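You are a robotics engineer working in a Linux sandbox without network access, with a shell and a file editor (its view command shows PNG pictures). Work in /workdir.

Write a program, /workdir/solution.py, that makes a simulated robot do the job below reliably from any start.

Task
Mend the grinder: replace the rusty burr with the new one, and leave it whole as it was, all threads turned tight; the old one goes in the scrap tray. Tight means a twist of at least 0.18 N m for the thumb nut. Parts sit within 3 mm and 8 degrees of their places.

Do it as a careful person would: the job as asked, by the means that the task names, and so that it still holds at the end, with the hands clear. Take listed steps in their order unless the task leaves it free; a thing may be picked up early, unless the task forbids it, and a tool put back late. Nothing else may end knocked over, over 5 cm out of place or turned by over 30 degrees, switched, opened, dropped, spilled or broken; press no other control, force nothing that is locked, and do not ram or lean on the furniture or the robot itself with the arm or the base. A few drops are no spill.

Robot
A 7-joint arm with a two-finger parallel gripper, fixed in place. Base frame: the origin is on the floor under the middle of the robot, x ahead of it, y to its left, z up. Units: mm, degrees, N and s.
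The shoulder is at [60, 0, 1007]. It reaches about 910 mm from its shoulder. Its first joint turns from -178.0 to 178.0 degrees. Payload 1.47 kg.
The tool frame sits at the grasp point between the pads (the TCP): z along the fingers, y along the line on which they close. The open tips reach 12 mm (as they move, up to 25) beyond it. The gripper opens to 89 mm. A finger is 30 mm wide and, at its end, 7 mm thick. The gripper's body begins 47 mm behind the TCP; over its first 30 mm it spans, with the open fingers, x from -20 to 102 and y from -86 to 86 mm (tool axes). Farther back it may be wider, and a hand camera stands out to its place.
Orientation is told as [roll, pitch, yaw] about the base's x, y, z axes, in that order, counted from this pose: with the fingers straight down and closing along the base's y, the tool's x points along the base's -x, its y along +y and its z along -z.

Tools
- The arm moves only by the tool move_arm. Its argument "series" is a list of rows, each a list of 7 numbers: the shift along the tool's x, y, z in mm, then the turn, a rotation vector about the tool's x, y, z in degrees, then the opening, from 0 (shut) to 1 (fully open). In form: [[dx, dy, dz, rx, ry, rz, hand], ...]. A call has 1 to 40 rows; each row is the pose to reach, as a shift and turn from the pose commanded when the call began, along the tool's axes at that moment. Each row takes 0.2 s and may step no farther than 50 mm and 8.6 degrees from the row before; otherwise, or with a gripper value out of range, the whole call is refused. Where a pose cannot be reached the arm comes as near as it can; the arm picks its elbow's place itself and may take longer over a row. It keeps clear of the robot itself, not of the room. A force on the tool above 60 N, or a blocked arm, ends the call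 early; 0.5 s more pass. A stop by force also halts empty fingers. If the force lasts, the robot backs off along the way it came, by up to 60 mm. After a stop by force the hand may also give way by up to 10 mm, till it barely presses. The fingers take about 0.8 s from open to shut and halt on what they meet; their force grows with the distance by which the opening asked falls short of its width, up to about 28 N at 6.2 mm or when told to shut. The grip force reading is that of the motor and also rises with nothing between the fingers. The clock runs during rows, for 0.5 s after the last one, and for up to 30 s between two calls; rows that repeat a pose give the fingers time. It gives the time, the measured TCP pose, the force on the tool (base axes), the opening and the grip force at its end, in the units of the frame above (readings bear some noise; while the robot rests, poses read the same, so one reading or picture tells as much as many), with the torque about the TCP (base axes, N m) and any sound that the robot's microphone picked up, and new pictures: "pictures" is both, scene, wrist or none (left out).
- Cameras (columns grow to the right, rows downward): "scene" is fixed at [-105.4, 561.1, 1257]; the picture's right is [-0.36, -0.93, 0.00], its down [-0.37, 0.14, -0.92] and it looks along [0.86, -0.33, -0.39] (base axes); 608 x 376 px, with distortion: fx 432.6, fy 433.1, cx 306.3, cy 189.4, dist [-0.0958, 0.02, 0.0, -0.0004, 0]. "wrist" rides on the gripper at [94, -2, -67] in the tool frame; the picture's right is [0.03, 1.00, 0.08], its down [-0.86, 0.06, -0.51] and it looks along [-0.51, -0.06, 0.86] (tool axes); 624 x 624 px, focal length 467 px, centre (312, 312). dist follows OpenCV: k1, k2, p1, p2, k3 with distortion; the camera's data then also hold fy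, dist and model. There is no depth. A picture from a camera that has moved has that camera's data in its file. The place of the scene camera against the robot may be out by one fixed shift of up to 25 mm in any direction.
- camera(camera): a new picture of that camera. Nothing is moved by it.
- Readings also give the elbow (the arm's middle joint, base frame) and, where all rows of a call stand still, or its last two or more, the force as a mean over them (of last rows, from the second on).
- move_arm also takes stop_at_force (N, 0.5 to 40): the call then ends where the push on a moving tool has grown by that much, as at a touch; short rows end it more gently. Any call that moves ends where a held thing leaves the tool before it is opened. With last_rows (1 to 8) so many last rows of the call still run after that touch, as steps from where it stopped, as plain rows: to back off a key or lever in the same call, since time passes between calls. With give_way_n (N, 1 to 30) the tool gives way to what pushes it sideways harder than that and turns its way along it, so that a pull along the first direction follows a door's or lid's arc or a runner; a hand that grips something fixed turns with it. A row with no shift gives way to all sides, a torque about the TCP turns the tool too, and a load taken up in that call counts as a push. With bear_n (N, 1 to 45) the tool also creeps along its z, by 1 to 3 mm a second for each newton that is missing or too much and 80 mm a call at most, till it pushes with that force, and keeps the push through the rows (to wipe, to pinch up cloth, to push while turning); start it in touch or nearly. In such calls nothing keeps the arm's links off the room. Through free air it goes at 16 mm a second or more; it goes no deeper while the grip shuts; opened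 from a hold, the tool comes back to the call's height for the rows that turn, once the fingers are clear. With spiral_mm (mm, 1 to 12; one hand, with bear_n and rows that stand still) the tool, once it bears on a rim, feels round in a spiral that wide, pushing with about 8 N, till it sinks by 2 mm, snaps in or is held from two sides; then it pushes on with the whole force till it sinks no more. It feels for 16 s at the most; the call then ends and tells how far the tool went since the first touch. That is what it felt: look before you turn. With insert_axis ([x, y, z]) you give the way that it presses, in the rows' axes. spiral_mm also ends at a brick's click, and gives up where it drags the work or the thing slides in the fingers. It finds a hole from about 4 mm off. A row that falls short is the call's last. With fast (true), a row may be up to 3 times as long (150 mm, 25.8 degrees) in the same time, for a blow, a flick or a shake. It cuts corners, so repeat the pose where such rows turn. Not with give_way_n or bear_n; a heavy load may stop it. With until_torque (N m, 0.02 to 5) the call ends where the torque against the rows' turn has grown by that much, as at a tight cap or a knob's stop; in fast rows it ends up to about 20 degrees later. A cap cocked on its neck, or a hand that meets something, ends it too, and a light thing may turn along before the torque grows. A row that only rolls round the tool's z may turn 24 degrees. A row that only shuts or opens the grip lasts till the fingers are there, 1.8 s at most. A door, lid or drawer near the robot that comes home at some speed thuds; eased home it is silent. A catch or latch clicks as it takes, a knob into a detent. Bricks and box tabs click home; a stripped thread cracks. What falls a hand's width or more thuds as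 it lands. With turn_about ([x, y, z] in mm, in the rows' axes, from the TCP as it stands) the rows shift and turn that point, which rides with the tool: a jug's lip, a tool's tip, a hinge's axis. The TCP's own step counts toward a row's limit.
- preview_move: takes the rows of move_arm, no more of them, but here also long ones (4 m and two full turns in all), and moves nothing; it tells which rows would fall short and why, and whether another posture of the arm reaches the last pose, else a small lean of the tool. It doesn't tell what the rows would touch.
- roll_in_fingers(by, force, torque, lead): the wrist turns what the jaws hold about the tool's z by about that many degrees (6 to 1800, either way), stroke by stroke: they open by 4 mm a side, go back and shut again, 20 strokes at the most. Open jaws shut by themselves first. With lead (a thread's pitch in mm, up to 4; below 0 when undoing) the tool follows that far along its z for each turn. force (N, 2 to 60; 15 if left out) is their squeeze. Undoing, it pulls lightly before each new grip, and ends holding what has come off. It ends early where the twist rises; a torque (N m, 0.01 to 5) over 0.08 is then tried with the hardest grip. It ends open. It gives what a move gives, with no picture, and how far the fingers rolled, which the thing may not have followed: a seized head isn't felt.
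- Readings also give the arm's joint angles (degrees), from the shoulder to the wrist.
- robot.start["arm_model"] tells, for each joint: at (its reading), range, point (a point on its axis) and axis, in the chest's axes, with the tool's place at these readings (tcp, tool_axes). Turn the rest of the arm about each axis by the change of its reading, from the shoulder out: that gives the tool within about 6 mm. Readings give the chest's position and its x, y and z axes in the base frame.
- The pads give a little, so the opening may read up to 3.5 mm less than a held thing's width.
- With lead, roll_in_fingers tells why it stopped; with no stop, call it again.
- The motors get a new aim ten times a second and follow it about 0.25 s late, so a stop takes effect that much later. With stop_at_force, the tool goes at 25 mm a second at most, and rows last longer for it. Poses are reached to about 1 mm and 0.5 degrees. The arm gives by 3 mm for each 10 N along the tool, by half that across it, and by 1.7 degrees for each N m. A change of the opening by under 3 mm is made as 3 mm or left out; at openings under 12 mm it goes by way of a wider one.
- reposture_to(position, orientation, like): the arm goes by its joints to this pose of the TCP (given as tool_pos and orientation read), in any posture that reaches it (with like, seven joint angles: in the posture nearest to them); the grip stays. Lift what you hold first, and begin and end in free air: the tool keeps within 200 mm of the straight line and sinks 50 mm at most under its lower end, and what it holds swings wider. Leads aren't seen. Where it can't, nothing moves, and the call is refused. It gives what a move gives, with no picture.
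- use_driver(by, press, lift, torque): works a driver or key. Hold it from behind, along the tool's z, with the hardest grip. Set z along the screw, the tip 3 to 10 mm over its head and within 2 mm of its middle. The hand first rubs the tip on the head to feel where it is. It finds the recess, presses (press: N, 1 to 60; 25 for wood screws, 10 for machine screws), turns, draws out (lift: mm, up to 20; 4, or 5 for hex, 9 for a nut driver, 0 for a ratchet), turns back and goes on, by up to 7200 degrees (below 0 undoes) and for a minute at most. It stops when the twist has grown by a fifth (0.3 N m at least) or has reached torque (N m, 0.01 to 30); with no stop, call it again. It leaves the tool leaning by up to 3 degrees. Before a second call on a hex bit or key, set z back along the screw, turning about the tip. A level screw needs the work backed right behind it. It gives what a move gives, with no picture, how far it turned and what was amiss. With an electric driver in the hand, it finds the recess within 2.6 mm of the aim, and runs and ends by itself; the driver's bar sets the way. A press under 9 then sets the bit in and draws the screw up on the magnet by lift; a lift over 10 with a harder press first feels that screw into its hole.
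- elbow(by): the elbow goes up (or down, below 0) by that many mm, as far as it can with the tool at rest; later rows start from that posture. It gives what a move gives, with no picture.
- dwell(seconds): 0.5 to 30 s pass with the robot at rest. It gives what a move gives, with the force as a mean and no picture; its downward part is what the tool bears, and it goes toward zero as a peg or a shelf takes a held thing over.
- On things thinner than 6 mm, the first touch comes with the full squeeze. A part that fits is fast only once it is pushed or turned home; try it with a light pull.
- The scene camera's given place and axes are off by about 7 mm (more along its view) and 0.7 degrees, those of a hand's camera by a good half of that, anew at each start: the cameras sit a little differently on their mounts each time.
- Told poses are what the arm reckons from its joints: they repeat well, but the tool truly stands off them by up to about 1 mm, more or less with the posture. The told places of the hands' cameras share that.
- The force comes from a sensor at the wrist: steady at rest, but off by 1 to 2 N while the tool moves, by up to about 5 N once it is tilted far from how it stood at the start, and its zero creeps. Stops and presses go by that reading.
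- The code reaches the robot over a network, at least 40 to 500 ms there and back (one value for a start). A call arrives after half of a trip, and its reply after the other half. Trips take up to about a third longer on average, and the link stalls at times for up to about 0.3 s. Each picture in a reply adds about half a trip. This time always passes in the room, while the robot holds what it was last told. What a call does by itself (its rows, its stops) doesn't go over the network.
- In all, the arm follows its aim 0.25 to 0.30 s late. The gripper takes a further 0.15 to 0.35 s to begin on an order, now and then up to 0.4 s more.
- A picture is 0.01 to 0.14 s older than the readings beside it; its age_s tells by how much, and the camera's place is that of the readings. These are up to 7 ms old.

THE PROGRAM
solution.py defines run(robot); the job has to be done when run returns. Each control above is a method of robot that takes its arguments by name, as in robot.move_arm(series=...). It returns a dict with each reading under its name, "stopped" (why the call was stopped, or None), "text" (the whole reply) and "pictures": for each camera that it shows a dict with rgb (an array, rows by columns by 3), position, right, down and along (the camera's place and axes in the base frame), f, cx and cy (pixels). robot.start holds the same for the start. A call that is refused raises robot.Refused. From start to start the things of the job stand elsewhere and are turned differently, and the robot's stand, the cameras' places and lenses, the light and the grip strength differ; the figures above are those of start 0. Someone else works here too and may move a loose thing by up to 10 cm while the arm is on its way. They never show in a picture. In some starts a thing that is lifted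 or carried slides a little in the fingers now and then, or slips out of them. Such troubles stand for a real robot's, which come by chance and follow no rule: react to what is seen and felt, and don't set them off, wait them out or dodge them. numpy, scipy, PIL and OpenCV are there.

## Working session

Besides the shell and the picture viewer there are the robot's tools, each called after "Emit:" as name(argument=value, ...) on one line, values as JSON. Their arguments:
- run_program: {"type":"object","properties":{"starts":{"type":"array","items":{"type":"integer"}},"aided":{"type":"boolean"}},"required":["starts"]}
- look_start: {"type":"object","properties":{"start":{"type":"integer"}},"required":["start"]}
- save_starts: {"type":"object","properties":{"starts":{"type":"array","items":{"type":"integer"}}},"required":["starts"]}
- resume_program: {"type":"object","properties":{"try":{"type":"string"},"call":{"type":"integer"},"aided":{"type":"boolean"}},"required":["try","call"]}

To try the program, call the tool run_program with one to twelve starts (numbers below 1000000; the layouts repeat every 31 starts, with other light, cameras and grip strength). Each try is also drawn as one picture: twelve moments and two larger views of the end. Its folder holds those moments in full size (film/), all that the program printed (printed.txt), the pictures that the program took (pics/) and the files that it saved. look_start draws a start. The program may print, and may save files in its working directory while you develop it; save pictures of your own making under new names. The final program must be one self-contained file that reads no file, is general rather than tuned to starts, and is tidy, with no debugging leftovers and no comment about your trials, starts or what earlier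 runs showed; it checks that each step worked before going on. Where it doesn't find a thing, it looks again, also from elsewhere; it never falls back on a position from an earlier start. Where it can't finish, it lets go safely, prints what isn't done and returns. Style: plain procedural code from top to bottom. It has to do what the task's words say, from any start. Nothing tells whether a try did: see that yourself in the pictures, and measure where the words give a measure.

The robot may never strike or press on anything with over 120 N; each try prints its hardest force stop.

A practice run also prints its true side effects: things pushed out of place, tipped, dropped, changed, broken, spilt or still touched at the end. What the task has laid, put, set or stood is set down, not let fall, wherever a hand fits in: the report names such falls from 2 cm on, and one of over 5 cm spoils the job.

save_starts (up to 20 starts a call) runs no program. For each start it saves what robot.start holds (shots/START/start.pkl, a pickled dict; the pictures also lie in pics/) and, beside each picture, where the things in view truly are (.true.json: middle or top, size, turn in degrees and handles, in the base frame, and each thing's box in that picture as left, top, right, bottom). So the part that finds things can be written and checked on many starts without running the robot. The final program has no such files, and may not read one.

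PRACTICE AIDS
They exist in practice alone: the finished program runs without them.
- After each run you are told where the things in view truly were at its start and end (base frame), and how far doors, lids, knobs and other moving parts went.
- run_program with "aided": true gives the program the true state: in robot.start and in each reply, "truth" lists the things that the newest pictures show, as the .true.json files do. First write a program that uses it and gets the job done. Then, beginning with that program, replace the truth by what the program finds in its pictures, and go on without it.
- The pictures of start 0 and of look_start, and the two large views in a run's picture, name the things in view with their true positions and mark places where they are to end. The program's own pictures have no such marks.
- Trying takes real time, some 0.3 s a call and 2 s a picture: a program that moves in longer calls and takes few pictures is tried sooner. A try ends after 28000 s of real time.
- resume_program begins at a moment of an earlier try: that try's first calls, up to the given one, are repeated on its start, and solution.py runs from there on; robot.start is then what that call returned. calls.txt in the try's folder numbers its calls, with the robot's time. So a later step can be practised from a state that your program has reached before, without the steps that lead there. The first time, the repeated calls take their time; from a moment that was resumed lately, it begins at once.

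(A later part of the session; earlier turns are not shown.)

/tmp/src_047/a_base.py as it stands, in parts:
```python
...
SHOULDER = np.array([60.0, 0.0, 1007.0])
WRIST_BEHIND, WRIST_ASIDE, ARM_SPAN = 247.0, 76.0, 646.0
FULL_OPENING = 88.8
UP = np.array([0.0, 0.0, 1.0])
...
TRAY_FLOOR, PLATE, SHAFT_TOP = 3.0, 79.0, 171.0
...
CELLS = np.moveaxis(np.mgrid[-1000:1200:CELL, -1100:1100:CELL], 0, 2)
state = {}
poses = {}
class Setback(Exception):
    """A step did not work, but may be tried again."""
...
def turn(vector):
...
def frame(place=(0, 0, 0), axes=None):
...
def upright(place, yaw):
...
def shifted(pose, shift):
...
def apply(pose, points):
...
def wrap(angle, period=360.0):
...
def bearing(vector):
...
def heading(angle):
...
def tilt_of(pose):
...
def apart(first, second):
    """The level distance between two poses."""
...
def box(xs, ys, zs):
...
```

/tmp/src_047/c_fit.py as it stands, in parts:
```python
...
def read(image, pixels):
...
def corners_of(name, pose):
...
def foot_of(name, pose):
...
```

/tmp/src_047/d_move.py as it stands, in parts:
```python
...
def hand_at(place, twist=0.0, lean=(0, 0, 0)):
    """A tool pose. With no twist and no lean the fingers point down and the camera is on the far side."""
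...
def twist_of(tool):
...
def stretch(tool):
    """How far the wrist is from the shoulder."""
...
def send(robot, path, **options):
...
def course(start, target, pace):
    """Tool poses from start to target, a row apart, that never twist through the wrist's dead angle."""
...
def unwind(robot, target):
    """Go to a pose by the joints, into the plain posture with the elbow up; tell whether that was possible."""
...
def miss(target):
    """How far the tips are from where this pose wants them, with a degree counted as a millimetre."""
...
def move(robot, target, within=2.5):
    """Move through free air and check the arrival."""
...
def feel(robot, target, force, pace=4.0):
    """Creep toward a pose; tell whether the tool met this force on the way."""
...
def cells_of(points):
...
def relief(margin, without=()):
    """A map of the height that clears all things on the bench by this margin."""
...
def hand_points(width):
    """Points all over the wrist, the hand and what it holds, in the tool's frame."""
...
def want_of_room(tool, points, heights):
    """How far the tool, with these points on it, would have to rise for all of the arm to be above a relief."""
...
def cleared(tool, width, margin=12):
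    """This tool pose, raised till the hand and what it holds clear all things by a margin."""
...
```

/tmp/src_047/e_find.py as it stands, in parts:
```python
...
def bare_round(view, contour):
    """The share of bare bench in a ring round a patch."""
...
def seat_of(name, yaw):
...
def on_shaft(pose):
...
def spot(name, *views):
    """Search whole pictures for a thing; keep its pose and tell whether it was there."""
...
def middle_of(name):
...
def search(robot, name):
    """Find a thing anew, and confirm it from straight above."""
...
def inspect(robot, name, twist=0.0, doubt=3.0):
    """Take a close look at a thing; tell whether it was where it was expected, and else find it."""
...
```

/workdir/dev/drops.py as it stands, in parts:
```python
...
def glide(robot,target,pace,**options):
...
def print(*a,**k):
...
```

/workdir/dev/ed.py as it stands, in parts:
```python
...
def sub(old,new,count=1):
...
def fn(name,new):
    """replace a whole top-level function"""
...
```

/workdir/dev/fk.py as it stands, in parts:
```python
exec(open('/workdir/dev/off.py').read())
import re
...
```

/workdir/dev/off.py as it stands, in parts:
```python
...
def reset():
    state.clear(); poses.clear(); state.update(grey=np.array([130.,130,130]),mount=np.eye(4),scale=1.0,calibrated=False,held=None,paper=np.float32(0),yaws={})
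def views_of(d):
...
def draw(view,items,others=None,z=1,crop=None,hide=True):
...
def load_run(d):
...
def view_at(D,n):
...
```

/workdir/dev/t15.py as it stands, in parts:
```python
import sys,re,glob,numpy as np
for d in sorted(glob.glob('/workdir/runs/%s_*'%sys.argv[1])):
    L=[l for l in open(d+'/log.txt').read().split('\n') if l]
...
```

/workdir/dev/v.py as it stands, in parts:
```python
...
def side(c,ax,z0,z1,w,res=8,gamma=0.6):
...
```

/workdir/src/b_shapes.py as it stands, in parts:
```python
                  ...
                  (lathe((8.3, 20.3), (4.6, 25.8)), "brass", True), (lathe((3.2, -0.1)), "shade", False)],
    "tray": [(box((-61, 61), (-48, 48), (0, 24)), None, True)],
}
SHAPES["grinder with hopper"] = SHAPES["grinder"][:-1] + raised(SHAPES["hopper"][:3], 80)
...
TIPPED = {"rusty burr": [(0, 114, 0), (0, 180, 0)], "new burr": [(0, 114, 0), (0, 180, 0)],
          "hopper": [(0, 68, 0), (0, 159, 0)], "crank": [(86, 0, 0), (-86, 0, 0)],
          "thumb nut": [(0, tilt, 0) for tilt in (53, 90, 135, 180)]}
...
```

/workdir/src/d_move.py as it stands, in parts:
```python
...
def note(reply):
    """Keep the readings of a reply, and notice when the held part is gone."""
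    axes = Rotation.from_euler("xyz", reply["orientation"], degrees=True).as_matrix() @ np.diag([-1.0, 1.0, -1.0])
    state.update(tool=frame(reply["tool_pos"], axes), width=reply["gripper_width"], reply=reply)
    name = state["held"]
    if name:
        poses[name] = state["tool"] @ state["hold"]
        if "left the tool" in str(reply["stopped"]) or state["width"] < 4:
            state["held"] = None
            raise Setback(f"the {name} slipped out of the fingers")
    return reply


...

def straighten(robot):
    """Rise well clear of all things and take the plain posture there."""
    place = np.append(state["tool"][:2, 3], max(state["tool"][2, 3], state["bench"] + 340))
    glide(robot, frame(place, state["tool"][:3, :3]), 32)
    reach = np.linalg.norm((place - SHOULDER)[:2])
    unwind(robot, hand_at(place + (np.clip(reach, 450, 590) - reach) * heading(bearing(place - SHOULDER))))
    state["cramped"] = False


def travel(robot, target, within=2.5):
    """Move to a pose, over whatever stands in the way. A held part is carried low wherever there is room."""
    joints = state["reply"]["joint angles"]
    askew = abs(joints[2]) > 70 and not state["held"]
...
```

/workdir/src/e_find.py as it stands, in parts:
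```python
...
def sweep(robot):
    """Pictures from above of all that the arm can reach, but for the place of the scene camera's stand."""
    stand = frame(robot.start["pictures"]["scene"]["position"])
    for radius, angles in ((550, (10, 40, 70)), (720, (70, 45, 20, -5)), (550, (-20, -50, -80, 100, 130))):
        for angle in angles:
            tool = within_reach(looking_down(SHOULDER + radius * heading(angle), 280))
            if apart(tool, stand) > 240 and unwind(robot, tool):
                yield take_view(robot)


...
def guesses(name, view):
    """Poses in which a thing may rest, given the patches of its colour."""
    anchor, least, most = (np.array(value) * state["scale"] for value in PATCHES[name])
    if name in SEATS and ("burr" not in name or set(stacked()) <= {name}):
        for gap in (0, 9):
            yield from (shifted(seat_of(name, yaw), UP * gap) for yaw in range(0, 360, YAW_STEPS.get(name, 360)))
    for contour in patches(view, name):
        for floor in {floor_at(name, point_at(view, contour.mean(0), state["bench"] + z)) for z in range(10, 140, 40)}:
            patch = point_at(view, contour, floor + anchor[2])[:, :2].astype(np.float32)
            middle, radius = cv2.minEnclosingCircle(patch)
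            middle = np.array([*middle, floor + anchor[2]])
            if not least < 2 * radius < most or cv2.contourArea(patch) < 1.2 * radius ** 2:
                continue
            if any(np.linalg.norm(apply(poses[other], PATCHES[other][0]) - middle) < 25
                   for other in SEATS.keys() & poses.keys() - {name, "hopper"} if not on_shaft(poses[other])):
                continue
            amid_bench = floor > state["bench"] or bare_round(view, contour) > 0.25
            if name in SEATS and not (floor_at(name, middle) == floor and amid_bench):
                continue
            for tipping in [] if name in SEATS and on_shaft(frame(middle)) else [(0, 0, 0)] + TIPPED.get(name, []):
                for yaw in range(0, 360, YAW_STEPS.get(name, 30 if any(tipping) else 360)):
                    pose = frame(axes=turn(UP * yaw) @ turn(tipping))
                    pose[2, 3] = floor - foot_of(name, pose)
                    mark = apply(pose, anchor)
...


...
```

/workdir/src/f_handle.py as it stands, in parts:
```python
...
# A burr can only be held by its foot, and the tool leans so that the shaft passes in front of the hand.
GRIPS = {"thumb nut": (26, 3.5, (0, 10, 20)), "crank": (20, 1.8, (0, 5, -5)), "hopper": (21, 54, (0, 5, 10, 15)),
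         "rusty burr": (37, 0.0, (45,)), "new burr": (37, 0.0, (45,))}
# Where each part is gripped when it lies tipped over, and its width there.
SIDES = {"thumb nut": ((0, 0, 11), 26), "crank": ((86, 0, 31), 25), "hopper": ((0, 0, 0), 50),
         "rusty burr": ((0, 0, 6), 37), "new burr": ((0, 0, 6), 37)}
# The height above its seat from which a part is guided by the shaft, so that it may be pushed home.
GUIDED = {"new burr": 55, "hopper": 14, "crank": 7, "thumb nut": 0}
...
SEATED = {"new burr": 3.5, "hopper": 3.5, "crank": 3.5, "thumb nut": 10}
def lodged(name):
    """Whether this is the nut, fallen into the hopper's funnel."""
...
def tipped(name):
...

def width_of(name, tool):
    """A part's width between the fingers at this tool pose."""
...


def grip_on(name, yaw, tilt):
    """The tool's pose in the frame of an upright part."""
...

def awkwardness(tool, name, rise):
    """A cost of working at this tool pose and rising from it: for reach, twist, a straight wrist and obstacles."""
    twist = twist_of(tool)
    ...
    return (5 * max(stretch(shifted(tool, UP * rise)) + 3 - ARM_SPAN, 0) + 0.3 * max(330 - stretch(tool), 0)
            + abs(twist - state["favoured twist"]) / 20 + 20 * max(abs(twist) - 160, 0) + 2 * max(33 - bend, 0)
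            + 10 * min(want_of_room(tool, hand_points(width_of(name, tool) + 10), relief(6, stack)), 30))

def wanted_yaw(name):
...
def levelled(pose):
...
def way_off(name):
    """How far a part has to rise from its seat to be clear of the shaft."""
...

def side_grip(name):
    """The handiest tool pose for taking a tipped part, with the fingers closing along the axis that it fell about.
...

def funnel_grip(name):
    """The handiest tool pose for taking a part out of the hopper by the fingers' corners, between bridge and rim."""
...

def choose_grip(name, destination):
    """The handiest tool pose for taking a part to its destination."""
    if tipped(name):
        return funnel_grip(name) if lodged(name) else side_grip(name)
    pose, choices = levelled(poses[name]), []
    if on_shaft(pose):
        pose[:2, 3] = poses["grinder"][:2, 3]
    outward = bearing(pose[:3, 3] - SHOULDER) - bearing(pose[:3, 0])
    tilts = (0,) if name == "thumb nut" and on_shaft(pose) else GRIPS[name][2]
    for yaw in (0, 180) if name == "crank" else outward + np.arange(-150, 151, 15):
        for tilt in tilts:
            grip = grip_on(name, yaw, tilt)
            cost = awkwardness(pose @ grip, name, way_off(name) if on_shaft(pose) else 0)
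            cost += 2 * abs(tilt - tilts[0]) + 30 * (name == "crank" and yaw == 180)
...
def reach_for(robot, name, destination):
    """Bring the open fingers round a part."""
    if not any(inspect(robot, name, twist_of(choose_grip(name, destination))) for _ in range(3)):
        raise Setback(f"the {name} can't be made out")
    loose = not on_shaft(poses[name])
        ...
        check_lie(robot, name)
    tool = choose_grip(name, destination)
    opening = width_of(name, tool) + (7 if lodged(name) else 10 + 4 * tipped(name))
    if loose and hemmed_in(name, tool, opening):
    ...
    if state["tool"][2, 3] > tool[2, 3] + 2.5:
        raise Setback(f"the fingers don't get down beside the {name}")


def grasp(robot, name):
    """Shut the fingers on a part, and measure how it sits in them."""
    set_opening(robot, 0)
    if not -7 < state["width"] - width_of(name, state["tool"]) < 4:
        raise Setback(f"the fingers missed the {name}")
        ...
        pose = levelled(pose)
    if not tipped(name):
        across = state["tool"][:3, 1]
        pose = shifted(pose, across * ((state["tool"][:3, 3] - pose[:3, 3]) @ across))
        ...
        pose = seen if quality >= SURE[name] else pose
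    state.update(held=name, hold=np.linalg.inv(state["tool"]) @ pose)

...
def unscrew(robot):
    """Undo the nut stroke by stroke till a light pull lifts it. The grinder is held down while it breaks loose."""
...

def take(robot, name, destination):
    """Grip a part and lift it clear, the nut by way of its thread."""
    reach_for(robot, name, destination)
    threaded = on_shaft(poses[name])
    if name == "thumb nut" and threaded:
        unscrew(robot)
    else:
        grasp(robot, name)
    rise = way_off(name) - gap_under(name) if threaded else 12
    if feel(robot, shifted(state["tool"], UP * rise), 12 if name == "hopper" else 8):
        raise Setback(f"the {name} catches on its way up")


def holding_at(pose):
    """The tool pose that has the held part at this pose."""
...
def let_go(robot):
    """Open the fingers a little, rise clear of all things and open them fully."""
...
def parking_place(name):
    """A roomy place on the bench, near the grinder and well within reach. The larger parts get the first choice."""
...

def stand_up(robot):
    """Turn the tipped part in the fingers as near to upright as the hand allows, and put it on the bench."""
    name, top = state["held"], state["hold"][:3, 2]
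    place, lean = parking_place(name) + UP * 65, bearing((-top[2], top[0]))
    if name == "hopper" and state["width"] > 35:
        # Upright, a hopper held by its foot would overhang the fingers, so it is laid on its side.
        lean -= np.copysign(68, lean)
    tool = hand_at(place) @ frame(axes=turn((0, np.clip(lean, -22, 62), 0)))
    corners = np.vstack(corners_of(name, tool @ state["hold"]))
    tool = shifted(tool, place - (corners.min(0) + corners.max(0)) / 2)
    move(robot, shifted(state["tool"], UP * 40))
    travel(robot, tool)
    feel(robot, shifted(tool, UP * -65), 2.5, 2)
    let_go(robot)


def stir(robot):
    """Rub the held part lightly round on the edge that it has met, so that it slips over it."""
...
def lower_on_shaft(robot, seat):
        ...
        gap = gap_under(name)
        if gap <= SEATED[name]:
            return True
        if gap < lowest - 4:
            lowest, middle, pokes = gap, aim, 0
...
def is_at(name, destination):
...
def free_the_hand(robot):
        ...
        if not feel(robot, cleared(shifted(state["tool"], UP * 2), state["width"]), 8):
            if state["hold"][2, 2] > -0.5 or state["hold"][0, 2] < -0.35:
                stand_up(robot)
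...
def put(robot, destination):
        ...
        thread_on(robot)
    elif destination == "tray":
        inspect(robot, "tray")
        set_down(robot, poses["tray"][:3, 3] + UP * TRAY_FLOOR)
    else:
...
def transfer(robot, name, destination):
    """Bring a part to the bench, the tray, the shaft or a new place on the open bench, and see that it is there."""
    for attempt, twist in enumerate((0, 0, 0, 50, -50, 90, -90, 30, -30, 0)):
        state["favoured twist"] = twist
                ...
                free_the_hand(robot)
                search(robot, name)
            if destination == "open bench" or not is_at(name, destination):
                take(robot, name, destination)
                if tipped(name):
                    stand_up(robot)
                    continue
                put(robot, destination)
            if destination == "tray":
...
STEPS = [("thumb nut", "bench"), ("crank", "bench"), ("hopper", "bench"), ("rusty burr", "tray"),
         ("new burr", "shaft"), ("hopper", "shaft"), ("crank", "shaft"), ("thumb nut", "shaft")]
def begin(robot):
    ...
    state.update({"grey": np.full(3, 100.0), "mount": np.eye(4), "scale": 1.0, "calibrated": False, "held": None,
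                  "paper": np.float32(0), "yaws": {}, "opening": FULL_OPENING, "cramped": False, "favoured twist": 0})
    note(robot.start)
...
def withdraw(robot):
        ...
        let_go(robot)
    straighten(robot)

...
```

View /tmp/m.png

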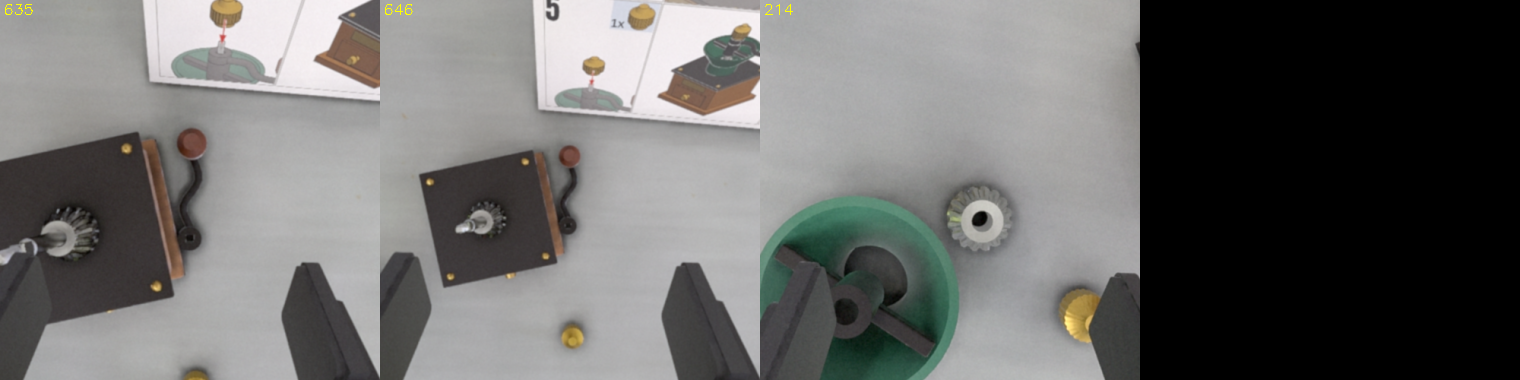

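```bash
cd /workdir && rm -rf /tmp/src_050 && cp -r src /tmp/src_050 && cat > /tmp/e.py <<'EOF'
exec(open('/workdir/dev/ed.py').read())
import re
p='/workdir/src/f_handle.py'; s=open(p).read()
a=s.index('# Where each part is gripped when it lies tipped'); b=s.index('# The height above its seat from which')
s=s[:a]+'''# Where a part that lies tipped over or hemmed in can be gripped, and its width there.
SIDES = {"thumb nut": ((0, 0, 11), 26), "crank": ((86, 0, 31), 25), "hopper": ((0, 0, 0), 50),
         "rusty burr": ((0, 0, 6), 37), "new burr": ((0, 0, 6), 37)}
'''+s[b:]
open(p,'w').write(s)
fn('width_of','')
fn('awkwardness','''
def awkwardness(tool, name, rise, width=None):
    """A cost of working at this tool pose and rising from it: for reach, twist, a straight wrist and obstacles."""
    twist = twist_of(tool)
    forearm = 0.6 * heading(bearing(tool[:3, 3] - SHOULDER)) - 0.8 * UP
    bend = np.degrees(np.arccos(min(tool[:3, 2] @ forearm, 1)))
    tips, points = tool @ frame((0, 0, 22)), hand_points((width or GRIPS[name][0]) + 10)
    stack = [other for other in poses if apart(poses[other], tips) < 16 + 18 * lodged(name) or other == name]
    return (5 * max(stretch(shifted(tool, UP * rise)) + 3 - ARM_SPAN, 0) + 0.3 * max(330 - stretch(tool), 0)
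            + abs(twist - state["favoured twist"]) / 20 + 20 * max(abs(twist) - 160, 0) + 2 * max(33 - bend, 0)
            + sum(10 * min(want_of_room(tool, points, relief(margin, stack)), 20) for margin in (0, 6)))
''')
fn('side_grip','''
def side_grips(name):
    """Grips, as (cost, width, tool pose), that serve only to stand a part on the open bench.

    The fingers close along the axis that it fell about, or any way round where it is round about the upright.
    """
    pose, tilt = poses[name], tilt_of(poses[name])
    skews = range(-75, 91, 15) if name == "thumb nut" or not 20 < tilt < 170 else (0,)
    spots, ways = [(*SIDES[name], skew) for skew in skews], [(0, 0, 30), (180, 0, 50)]
    if tilt > 20:
        ways += [(0, 25, 70), (180, -15, 70)]
        ways += [(0, -20, 0), (0, -10, 10), (180, 58, 5), (180, 48, 20)] * (name != "hopper")
        spots += [((x, 0, 4), 8, 90) for x in (10, 45)] * (name == "crank")
    for lean in (55, 45, 20, -22) if name == "hopper" and 20 < tilt < 110 else ():
        yield 0, GRIPS[name][0], pose @ grip_on(name, bearing(pose[2]) + 180 * (lean > 0), lean)
    for point, width, skew in spots:
        place = apply(pose, np.array(point) * state["scale"])
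        top = bearing(pose[:3, 2]) - bearing(place - SHOULDER) if 20 < tilt < 170 else 0
        for twist, lean, cost in ways:
            tool = hand_at(place, top + twist + skew) @ frame(axes=turn((0, lean, 0)))
            for aside in (0, -9, 9):
                yield (cost + 1.5 * abs(skew) * (tilt > 20) + 8 * abs(aside), width,
                       tool @ frame((aside or 3, 0, -12 if name == "hopper" else -20)))
''')
fn('funnel_grip','''
def funnel_grips(name):
    """Grips that take a part out of the hopper by the fingers' corners, between bridge and rim."""
    place, across = middle_of(name), bearing(poses["hopper"][:3, 1])
    yaw = across + 0.3 * wrap(bearing(place - poses["hopper"][:3, 3]) - across, 180) + state["favoured twist"] / 6
    return [(0, GRIPS[name][0], frame(place - UP * 8) @ grip_on(name, yaw + flip, tilt))
            for flip in (0, 180) for tilt in (35, -30)]


def proper_grips(name, destination):
    """Grips by which an upright part can be taken to its destination."""
    pose = levelled(poses[name])
    if on_shaft(pose):
        pose[:2, 3] = poses["grinder"][:2, 3]
    outward = bearing(pose[:3, 3] - SHOULDER) - bearing(pose[:3, 0])
    tilts = (0,) if name == "thumb nut" and on_shaft(pose) else GRIPS[name][2]
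    for yaw in (0, 180) if name == "crank" else outward + np.arange(-150, 151, 15):
        for tilt in tilts:
            grip, cost = grip_on(name, yaw, tilt), 2 * abs(tilt - tilts[0]) + 30 * (name == "crank" and yaw == 180)
            if destination == "shaft" and name in state["yaws"]:
                cost += awkwardness(seat_of(name, wanted_yaw(name)) @ grip, name, way_off(name))
            yield cost, GRIPS[name][0], pose @ grip


def handiest(name, grips):
    """The best of some grips: how far other things are in its way, its width and its tool pose."""
    rise = way_off(name) if on_shaft(poses[name]) else 0
    _, width, tool = min(grips, key=lambda grip: grip[0] + awkwardness(grip[2], name, rise, grip[1]))
    return want_of_room(tool, hand_points(width + 10), relief(3, [name])), width * state["scale"], tool
''')
fn('choose_grip','''
def choose_grip(name, destination):
    """The tool pose for taking a part, its width there, and whether it has to go by way of the open bench."""
    if tipped(name):
        _, width, tool = handiest(name, funnel_grips(name) if lodged(name) else side_grips(name))
        return tool, width, True
    hindrance, width, tool = handiest(name, proper_grips(name, destination))
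    if hindrance > 6 and not on_shaft(poses[name]) and name != "hopper":
        side_hindrance, side_width, side_tool = handiest(name, side_grips(name))
        if side_hindrance < 6 or state["favoured twist"] > 0:
            return side_tool, side_width, True
    return tool, width, False
''')
sub('''    """Bring the open fingers round a part."""
    if not any(inspect(robot, name, twist_of(choose_grip(name, destination))) for _ in range(3)):
''','''    """Bring the open fingers round a part; return its width there and whether the grip is a makeshift."""
    twist = twist_of(choose_grip(name, destination)[0]) if on_shaft(poses[name]) else 0
    if not any(inspect(robot, name, twist) for _ in range(3)):
''')
sub('''    tool = choose_grip(name, destination)
    opening = width_of(name, tool) + (7''','''    tool, width, makeshift = choose_grip(name, destination)
    opening = width + (7''')
sub('''        raise Setback(f"the fingers don't get down beside the {name}")
''','''        raise Setback(f"the fingers don't get down beside the {name}")
    return width, makeshift
''')
sub('def grasp(robot, name):','def grasp(robot, name, width, makeshift):')
sub('state["width"] - width_of(name, state["tool"]) <','state["width"] - width <')
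sub('''    if not tipped(name):
        across = state''','''    if not makeshift:
        across = state''')
sub('''    state.update(held=name, hold=np.linalg.inv(state["tool"]) @ pose)''','''    state.update(held=name, hold=np.linalg.inv(state["tool"]) @ pose)''')
fn('take','''
def take(robot, name, destination):
    """Grip a part and lift it clear, the nut by way of its thread."""
    width, state["makeshift"] = reach_for(robot, name, destination)
    if name == "thumb nut" and on_shaft(poses[name]):
        unscrew(robot)
    else:
        grasp(robot, name, width)
    rise = 12
    if apart(poses[name], poses["grinder"]) < 22 or lodged(name):
        rise = state["bench"] + SHAFT_TOP * state["scale"] + 7 - foot_of(name, poses[name])
    if feel(robot, shifted(state["tool"], UP * rise), 12 if name == "hopper" else 8):
        raise Setback(f"the {name} catches on its way up")
''')
sub('def grasp(robot, name, width, makeshift):','def grasp(robot, name, width):')
sub('    if not makeshift:\n        across','    if not state["makeshift"]:\n        across')
sub('state["width"] < 4:','state["width"] < 2:')
fn('stand_up','''
def stand_up(robot):
    """Turn the part in a makeshift grip as near to upright as the hand allows, and put it on the open bench."""
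    name, top, choices = state["held"], state["hold"][:3, 2], []
    place, lean = parking_place(name), bearing((-top[2], top[0])) * (abs(top[1]) < 0.9)
    if name == "hopper" and state["width"] > 35:
        # Upright, a hopper held by its foot would overhang the fingers, so it is laid on its side.
        lean -= np.copysign(68, lean)
    for twist in range(-140, 141, 20):
        tool = hand_at(place, twist) @ frame(axes=turn((0, np.clip(lean, -22, 62), 0)))
        corners = np.vstack(corners_of(name, tool @ state["hold"]))
        choices.append(shifted(tool, place - corners.min(0) - np.ptp(corners, axis=0) * (0.5, 0.5, 0)))
    tool = min(choices, key=lambda choice: awkwardness(choice, name, 35))
    travel(robot, cleared(shifted(tool, UP * 35), state["width"]))
    feel(robot, shifted(tool, UP * -20), 2.5, 2)
    let_go(robot)
''')
sub('''            if state["hold"][2, 2] > -0.5 or state["hold"][0, 2] < -0.35:''','''            if state["makeshift"]:''')
sub('''    elif destination == "tray":
        inspect(robot, "tray")
''','''    elif destination == "tray":
''')
sub('''enumerate((0, 0, 0, 50, -50, 90, -90, 30, -30, 0)):''','''enumerate((0, 0, 0, 50, -50, 90, -90, 30, -30) * 2):''')
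sub('''                search(robot, name)
            if destination == "open bench" or not is_at(name, destination):
                take(robot, name, destination)
                if tipped(name):
''','''                search(robot, name)
            if destination == "tray":
                inspect(robot, "tray")
            if destination == "open bench" or not is_at(name, destination):
                take(robot, name, destination)
                if state["makeshift"]:
''')
sub('''        if gap <= SEATED[name]:
            return True
''','''        # A part that has slid down in the fingers seems to stop short; the look afterwards tells.
        if gap <= SEATED[name] or pokes and gap < min(GUIDED[name], 9):
            return True
''')
sub('''    "tray": [(box((-61, 61), (-48, 48), (0, 24)), None, True)],
''','''    "tray": [(box((-61, 61), (-48, 48), (0, TRAY_FLOOR)), None, True)]
    + [(box((-61, 61), (44 * side, 48 * side), (0, 24)), None, True) for side in (-1, 1)]
    + [(box((57 * side, 61 * side), (-48, 48), (0, 24)), None, True) for side in (-1, 1)],
''')
sub('"hopper": [(0, 68, 0), (0, 159, 0)],','"hopper": [(0, tilt, 0) for tilt in (35, 68, 159)],')
sub('(550, (-20, -50, -80, 100, 130))','(550, (-20, -50, -80, 95))')
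sub('''            amid_bench = floor > state["bench"] or bare_round(view, contour) > 0.25
''','''            charted = state["bare"][tuple(cells_of(middle[None])[0])]
            amid_bench = floor > state["bench"] or charted or bare_round(view, contour) > 0.25
''')
sub('''                  "paper": np.float32(0), "yaws": {}, "opening": FULL_OPENING, "cramped": False, "favoured twist": 0})''',
'''                  "bare": np.zeros(CELLS.shape[:2], bool), "paper": np.float32(0), "yaws": {},
                  "opening": FULL_OPENING, "cramped": False, "favoured twist": 0})''')
fn('straighten','''
def straighten(robot):
    """Rise well clear of all things and take the plain posture, there or else nearer to straight ahead."""
    place = np.append(state["tool"][:2, 3], max(state["tool"][2, 3], state["bench"] + 340))
    glide(robot, frame(place, state["tool"][:3, :3]), 32)
    way = place - SHOULDER
    reach = np.clip(np.linalg.norm(way[:2]), 450, 590)
    for share in (1, 0.7, 0.4):
        if unwind(robot, hand_at(SHOULDER + UP * way[2] + reach * heading(share * bearing(way)))):
            break
    state["cramped"] = False
''')
fn('travel','''
def carry(robot, target):
    """Take the held part to above a pose, low over the bench. It rises well before a thing and sinks right behind."""
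    start, points = state["tool"], hand_points(state["width"])
    low, heights = min(start[2, 3], target[2, 3]), np.maximum(relief(12), state["bench"] + 30)
    path = [shifted(pose, UP * (low - pose[2, 3])) for pose in [start] + course(start, target, 16)]
    wants = [want_of_room(pose, points, heights) for pose in path]
    rows = [start]
    for k, pose in enumerate(path):
        rise = max(wants[j] for j in range(max(k - 1, 0), len(path)) if apart(path[j], pose) < 90)
        rows += course(rows[-1], shifted(pose, UP * rise), 32)
    for k in range(1, len(rows), 20):
        stopped = send(robot, rows[k:k + 20])["stopped"]
        if stopped or miss(rows[:k + 20][-1]) > 8:
            state["cramped"] = not stopped
            raise Setback(f"the arm did not get on with the {state['held']}")


def travel(robot, target, within=2.5):
    """Move to a pose, over whatever stands in the way."""
    joints = state["reply"]["joint angles"]
    askew = abs(joints[2]) > 70 and not state["held"]
    if state["cramped"] or askew or joints[5] < 8 and target[:3, 2] @ state["tool"][:3, 2] < 0.97:
        straighten(robot)
    start = state["tool"]
    far = apart(start, target) > 8 or abs(twist_of(start) - twist_of(target)) > 8
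    if far and state["held"]:
        carry(robot, target)
    elif far:
        points, heights = hand_points(state["width"]), relief(12)
        wants = [(pose[2, 3], want_of_room(pose, points, heights)) for pose in course(start, target, 15)]
        top = max((level + want for level, want in wants if want > 0), default=0.0)
        for end in (start, target):
            move(robot, shifted(end, UP * max(top - end[2, 3], 0.0)), 5)
    move(robot, target, within)
''')
EOF
python3 /tmp/e.py && grep -n "width_of\|side_grip(\|funnel_grip(" src/*.py; sed -i "s/paper=np.float32(0),yaws={})/paper=np.float32(0),yaws={},bare=np.zeros(CELLS.shape[:2],bool))/" dev/off.py; cat > /tmp/t.py <<'EOF'
exec(open('/workdir/dev/off.py').read())
import pickle
def load(r,k):
    reset(); D=load_run('/workdir/runs/'+r); st,ps=pickle.loads(D['snaps'][k][2]); state.update(st); poses.update(ps); state['favoured twist']=0; return D
def rep(name,dest='shaft'):
    t0=time.time(); t,w,m=choose_grip(name,dest); print(name,t[:3,3].round(),'z',t[:3,2].round(2),'tw %.0f w %.0f'%(twist_of(t),w),m,'room',[round(want_of_room(t,hand_points(w+10),relief(g,[name]))) for g in (0,3,6)],'%.1fs'%(time.time()-t0))
load('050_start57',-1); poses['crank']=upright((480.4,496.7,748.2),48.4); rep('crank')
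load('050_start60',-1); rep('new burr')
load('047_start48',5); rep('hopper')
D=load('050_start56',0); poses['crank']=upright((515,370,936),19); print(spot('crank',view_at(D,155)),poses['crank'][:3,3]); rep('crank')
D=load('050_start62',-1); poses['hopper'][:3,3]+=(10,10,100); print(spot('hopper',view_at(D,184)),poses['hopper'][:3,3],tilt_of(poses['hopper']),middle_of('hopper')); rep('hopper')
cv2.imwrite('/tmp/m.png',draw(view_at(D,184),{'hopper':poses['hopper']},z=2,crop=380))
for k,(n,d) in enumerate(STEPS): load('047_start43',k); rep(n,d)
load('047_start53',7); rep('thumb nut')
EOF
python3 /tmp/t.py
```

```text
crank [540. 559. 799.] z [ 0.  0. -1.] tw -90 w 25 True room [0, 0, 0] 0.3s
new burr [453. 459. 776.] z [-0.7  -0.06 -0.71] tw 136 w 38 False room [0, 0, 37] 0.1s
hopper [416. 425. 767.] z [ 0.  0. -1.] tw -141 w 46 True room [0, 0, 0] 0.1s
True [715.07 431.87 768.18]
crank [646. 492. 781.] z [ 0.11  0.23 -0.97] tw -156 w 26 True room [90, 93, 96] 0.3s
False [610.28 442.96 923.  ] 0.0 [610.28 442.96 956.12]
hopper [ 610.  440. 1005.] z [ 0.02  0.17 -0.98] tw 45 w 21 False room [0, 0, 0] 0.6s
thumb nut [551. 333. 932.] z [ 0.  0. -1.] tw 0 w 26 False room [0, 0, 1] 0.1s
crank [551. 333. 919.] z [ 0. -0. -1.] tw -21 w 20 False room [0, 1, 4] 0.0s
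hopper [551. 333. 906.] z [ 0.  0. -1.] tw 0 w 21 False room [0, 0, 0] 0.3s
rusty burr [552. 323. 854.] z [-0.05  0.71 -0.71] tw 61 w 37 False room [0, 0, 3] 0.1s
new burr [363. 425. 774.] z [ 0.7  -0.08 -0.71] tw -61 w 37 False room [0, 0, 0] 0.1s
hopper [588. 157. 826.] z [ 0.  0. -1.] tw 0 w 21 False room [0, 0, 0] 0.6s
crank [265. 528. 774.] z [ 0.  0. -1.] tw -48 w 20 False room [0, 0, 0] 0.0s
thumb nut [473. 500. 775.] z [ 0.  0. -1.] tw 30 w 26 False room [0, 0, 0] 0.3s
thumb nut [491. 223. 763.] z [ 0.  0. -1.] tw 0 w 27 False room [0, 0, 0] 0.3s
```

```bash
cd /workdir && wc -l src/*.py && cat dev/build.sh && cat dev/wrap.py && cat dev/drops.py && ls runs | tail -15
```

```text
  112 src/a_base.py
   43 src/b_shapes.py
  189 src/c_fit.py
  227 src/d_move.py
  329 src/e_find.py
  582 src/f_handle.py
 1482 total
#!/bin/bash
cd /workdir
cat src/*.py > solution.py
if [ "$1" != "final" ]; then cat dev/wrap.py $@ >> solution.py; fi
python3 -m py_compile solution.py && wc -l solution.py


# ======== dev logging ========
import pickle as _pk, time as _tm, traceback as _tb
np.set_printoptions(precision=1,suppress=True,linewidth=200)
_L=open('log.txt','w'); _D={'fits':[],'views':[],'snaps':[]}; _C={'q':0,'n':0,'truth':{},'depth':0}
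def _log(*a): print('%3d %5.0f'%(_C['n'],state.get('reply',{}).get('clock',0)),'  '*_C['depth'],*a,file=_L); _L.flush()
def _p(p): return '(%.1f %.1f %.1f y%.1f t%.1f)'%(*p[:3,3],bearing(p[:3,0]),tilt_of(p))
class _Robot:
    def __init__(s,r): s._r=r; s.start=r.start; s.Refused=r.Refused
    def __getattr__(s,n):
        f=getattr(s._r,n)
        def g(**k):
            try: r=f(**k)
            except s.Refused as e:
                _C['n']+=1; _log('REFUSED',n,e); raise
            _C['n']+=1
            for t in r.get('truth') or []: _C['truth'][t['name']]=dict(t,n=_C['n'])
            if 'tool_pos' in r:
                print('%3d %5.0f'%(_C['n'],r['clock']),n,len(k.get('series',[])),{a:b for a,b in k.items() if a!='series'},r['tool_pos'],r['orientation'],'F',r['contact_force'],'T',r['ft_torque'],'w',r['gripper_width'],'J',[round(x) for x in r['joint angles']],r['stopped'] or '',file=_M); _M.flush()
            if n=='roll_in_fingers': _log('roll',k,r['stopped'],r['tool_pos'],r['orientation'],[l for l in r['text'].split('\n') if l.split(':')[0] not in ('clock','tool_pos','orientation','joint angles','elbow','chest position','chest axes','grasp_force',"joints allow a turn about the tool's z of")])
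            elif 'sound' in r.get('text',''): _log('sound',[l for l in r['text'].split('\n') if 'sound' in l])
            return r
        return g
_M=open('moves.txt','w')
def _truth(name):
    t=_C['truth'].get({'grinder':'coffee grinder','tray':'scrap tray'}.get(name,name))
    return '' if not t or t['n']<_C['n']-1 else 'TRUE %s z%s y%s t%s'%(t['centre'][:2],t['foot_top_z'][0],t['yaw'],t['tilt'])
def _wrap(fn,post=None,pre=False):
    f=globals()[fn]
    def g(*a,**k):
        args=[x for x in a if isinstance(x,str)]
        if pre: _log('>',fn,*args); _C['depth']+=1
        try: r=f(*a,**k)
        except Setback as e:
            if pre: _log('SETBACK',e)
            raise
        finally:
            if pre: _C['depth']-=1
        if post: post(a,r)
        return r
    globals()[fn]=g
def _snap(a,r): _D['snaps'].append((_C['n'],[x for x in a if isinstance(x,str)],_pk.dumps(({k:v for k,v in state.items() if k!='reply'},poses))))
def _view(a,r):
    r['id']=len(_D['views']); _D['views'].append((_C['n'],{k:v for k,v in a[0].items() if k!='rgb'},a[1],a[2],state['grey'].copy()))
def _fit(a,r): _C['q']=r[1]; _D['fits'].append((_C['n'],a[0],a[1],[v['id'] for v in a[2]],r[0],r[1],state['mount'],state['scale'],a[4] if len(a)>4 else None))
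def _hold():
    h=state['hold']; return 'hold %s %s'%(h[:3,3],turn_vector(h[:3,:3]@turn(-UP*(bearing(h[0,:3])*-1))@np.diag([1.,-1,-1])))
_wrap('make_view',_view); _wrap('fit',_fit)
_wrap('track',lambda a,r:_log('track',a[0],r,'q%.2f'%_C['q'],_p(poses[a[0]]),_truth(a[0])))
_wrap('spot',lambda a,r:_log('spot',a[0],r,_p(poses[a[0]]) if r else '',_truth(a[0])))
_wrap('calibrate',lambda a,r:_log('calibrate',r is not None,'s%.3f'%state['scale'],state['mount'][:3,3],turn_vector(state['mount'][:3,:3]),{k:_p(v) for k,v in poses.items()},_truth('thumb nut'),_truth('grinder')))
_wrap('grasp',lambda a,r:_log('grasp',a[1],'w',state['width'],'q%.2f'%_C['q'],_hold(),_truth(a[1])))
_wrap('check_hold',lambda a,r:_log('check_hold','q%.2f'%_C['q'],_hold(),_p(poses[state['held']]),_truth(state['held'])))
_wrap('check_lie',lambda a,r:_log('check_lie',a[1],_p(poses[a[1]]),'top %.0f'%bearing(poses[a[1]][:3,2]),'up %.2f tipped %.2f'%tuple(max([f[5] for f in _D['fits'] if f[0]==_C['n'] and (tilt_of(f[4])>20)==t] or [0]) for t in (0,1)),_truth(a[1])))
_wrap('feel',lambda a,r:_log('feel',r,'tool-target',state['tool'][:3,3]-a[1][:3,3],'F',state['reply']['contact_force']))
for _n in ('stand_up','last_look','search','thread_on','set_down','free_the_hand','tighten'): _wrap(_n,None,True)
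for _n in ('transfer','survey'): _wrap(_n,_snap,True)
_run=run
def _resume(robot):
    import base64,zlib
    _,SCENE,n,k,blob=min(RESUME,key=lambda r:np.linalg.norm(np.array(r[0])-robot.start['tool_pos'])); st,ps=_pk.loads(zlib.decompress(base64.b64decode(blob))); state.update({'cramped':False,'favoured twist':0}); state.update(st); poses.update(ps); _C['n']=n
    robot.start['pictures']['scene']={'position':SCENE}
    note(robot.start); _D['snaps']=[None]*(k+1)
    if 'experiment' in globals() and not experiment(robot): return
    try:
        if STEPS[k:]: work_off(robot,STEPS[k:])
        tighten(robot); print(last_look(robot)); withdraw(robot)
    except (Setback,Stuck) as e: print('Giving up',e); withdraw(robot)
def run(robot):
    try: (_resume if 'RESUME' in globals() else _run)(_Robot(robot))
    except Exception: print(_tb.format_exc()[-900:])
    finally: _pk.dump(_D,open('dev.pkl','wb')); _log('END',{k:_p(v) for k,v in poses.items()})

# ---- staged drops
_glide=glide; _R={'rng':None,'left':4}
def glide(robot,target,pace,**options):
    if _R['rng'] is None: _R['rng']=np.random.default_rng(int(abs(np.sum(robot.start['pictures']['scene']['position']))*1000))
    r=_R['rng']; name=state['held']; d=np.linalg.norm(target[:3,3]-state['tool'][:3,3])
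    if name and not options and d>40 and _R['left'] and r.random()<d/800:
        _R['left']-=1; path=course(state['tool'],target,10); p=path[r.integers(len(path))]
        _glide(robot,turned_about(p,apply(p,(0,0,22)),r.normal(0,4,3)),pace)
        state['held']=None; _log('DROPPED',name,_p(poses[name]),'h%.0f'%(foot_of(name,poses[name])-state['bench']),'r%.0f'%apart(poses[name],poses['grinder']))
        state['opening']=state['width']+8; send(robot,[state['tool']]*3); state['opening']=0.
        print('drop',name)
        raise Setback(f"the {name} slipped out of the fingers")
    return _glide(robot,target,pace,**options)
_print=print
def print(*a,**k):
    if 'slipped out' not in str(a[0]) or k: _print(*a,**k)
047_start54
048_start48
049_start48
050_start55
050_start56
050_start57
050_start58
050_start59
050_start60
050_start61
050_start62
050_start63
050_start64
050_start65
050_start66
```

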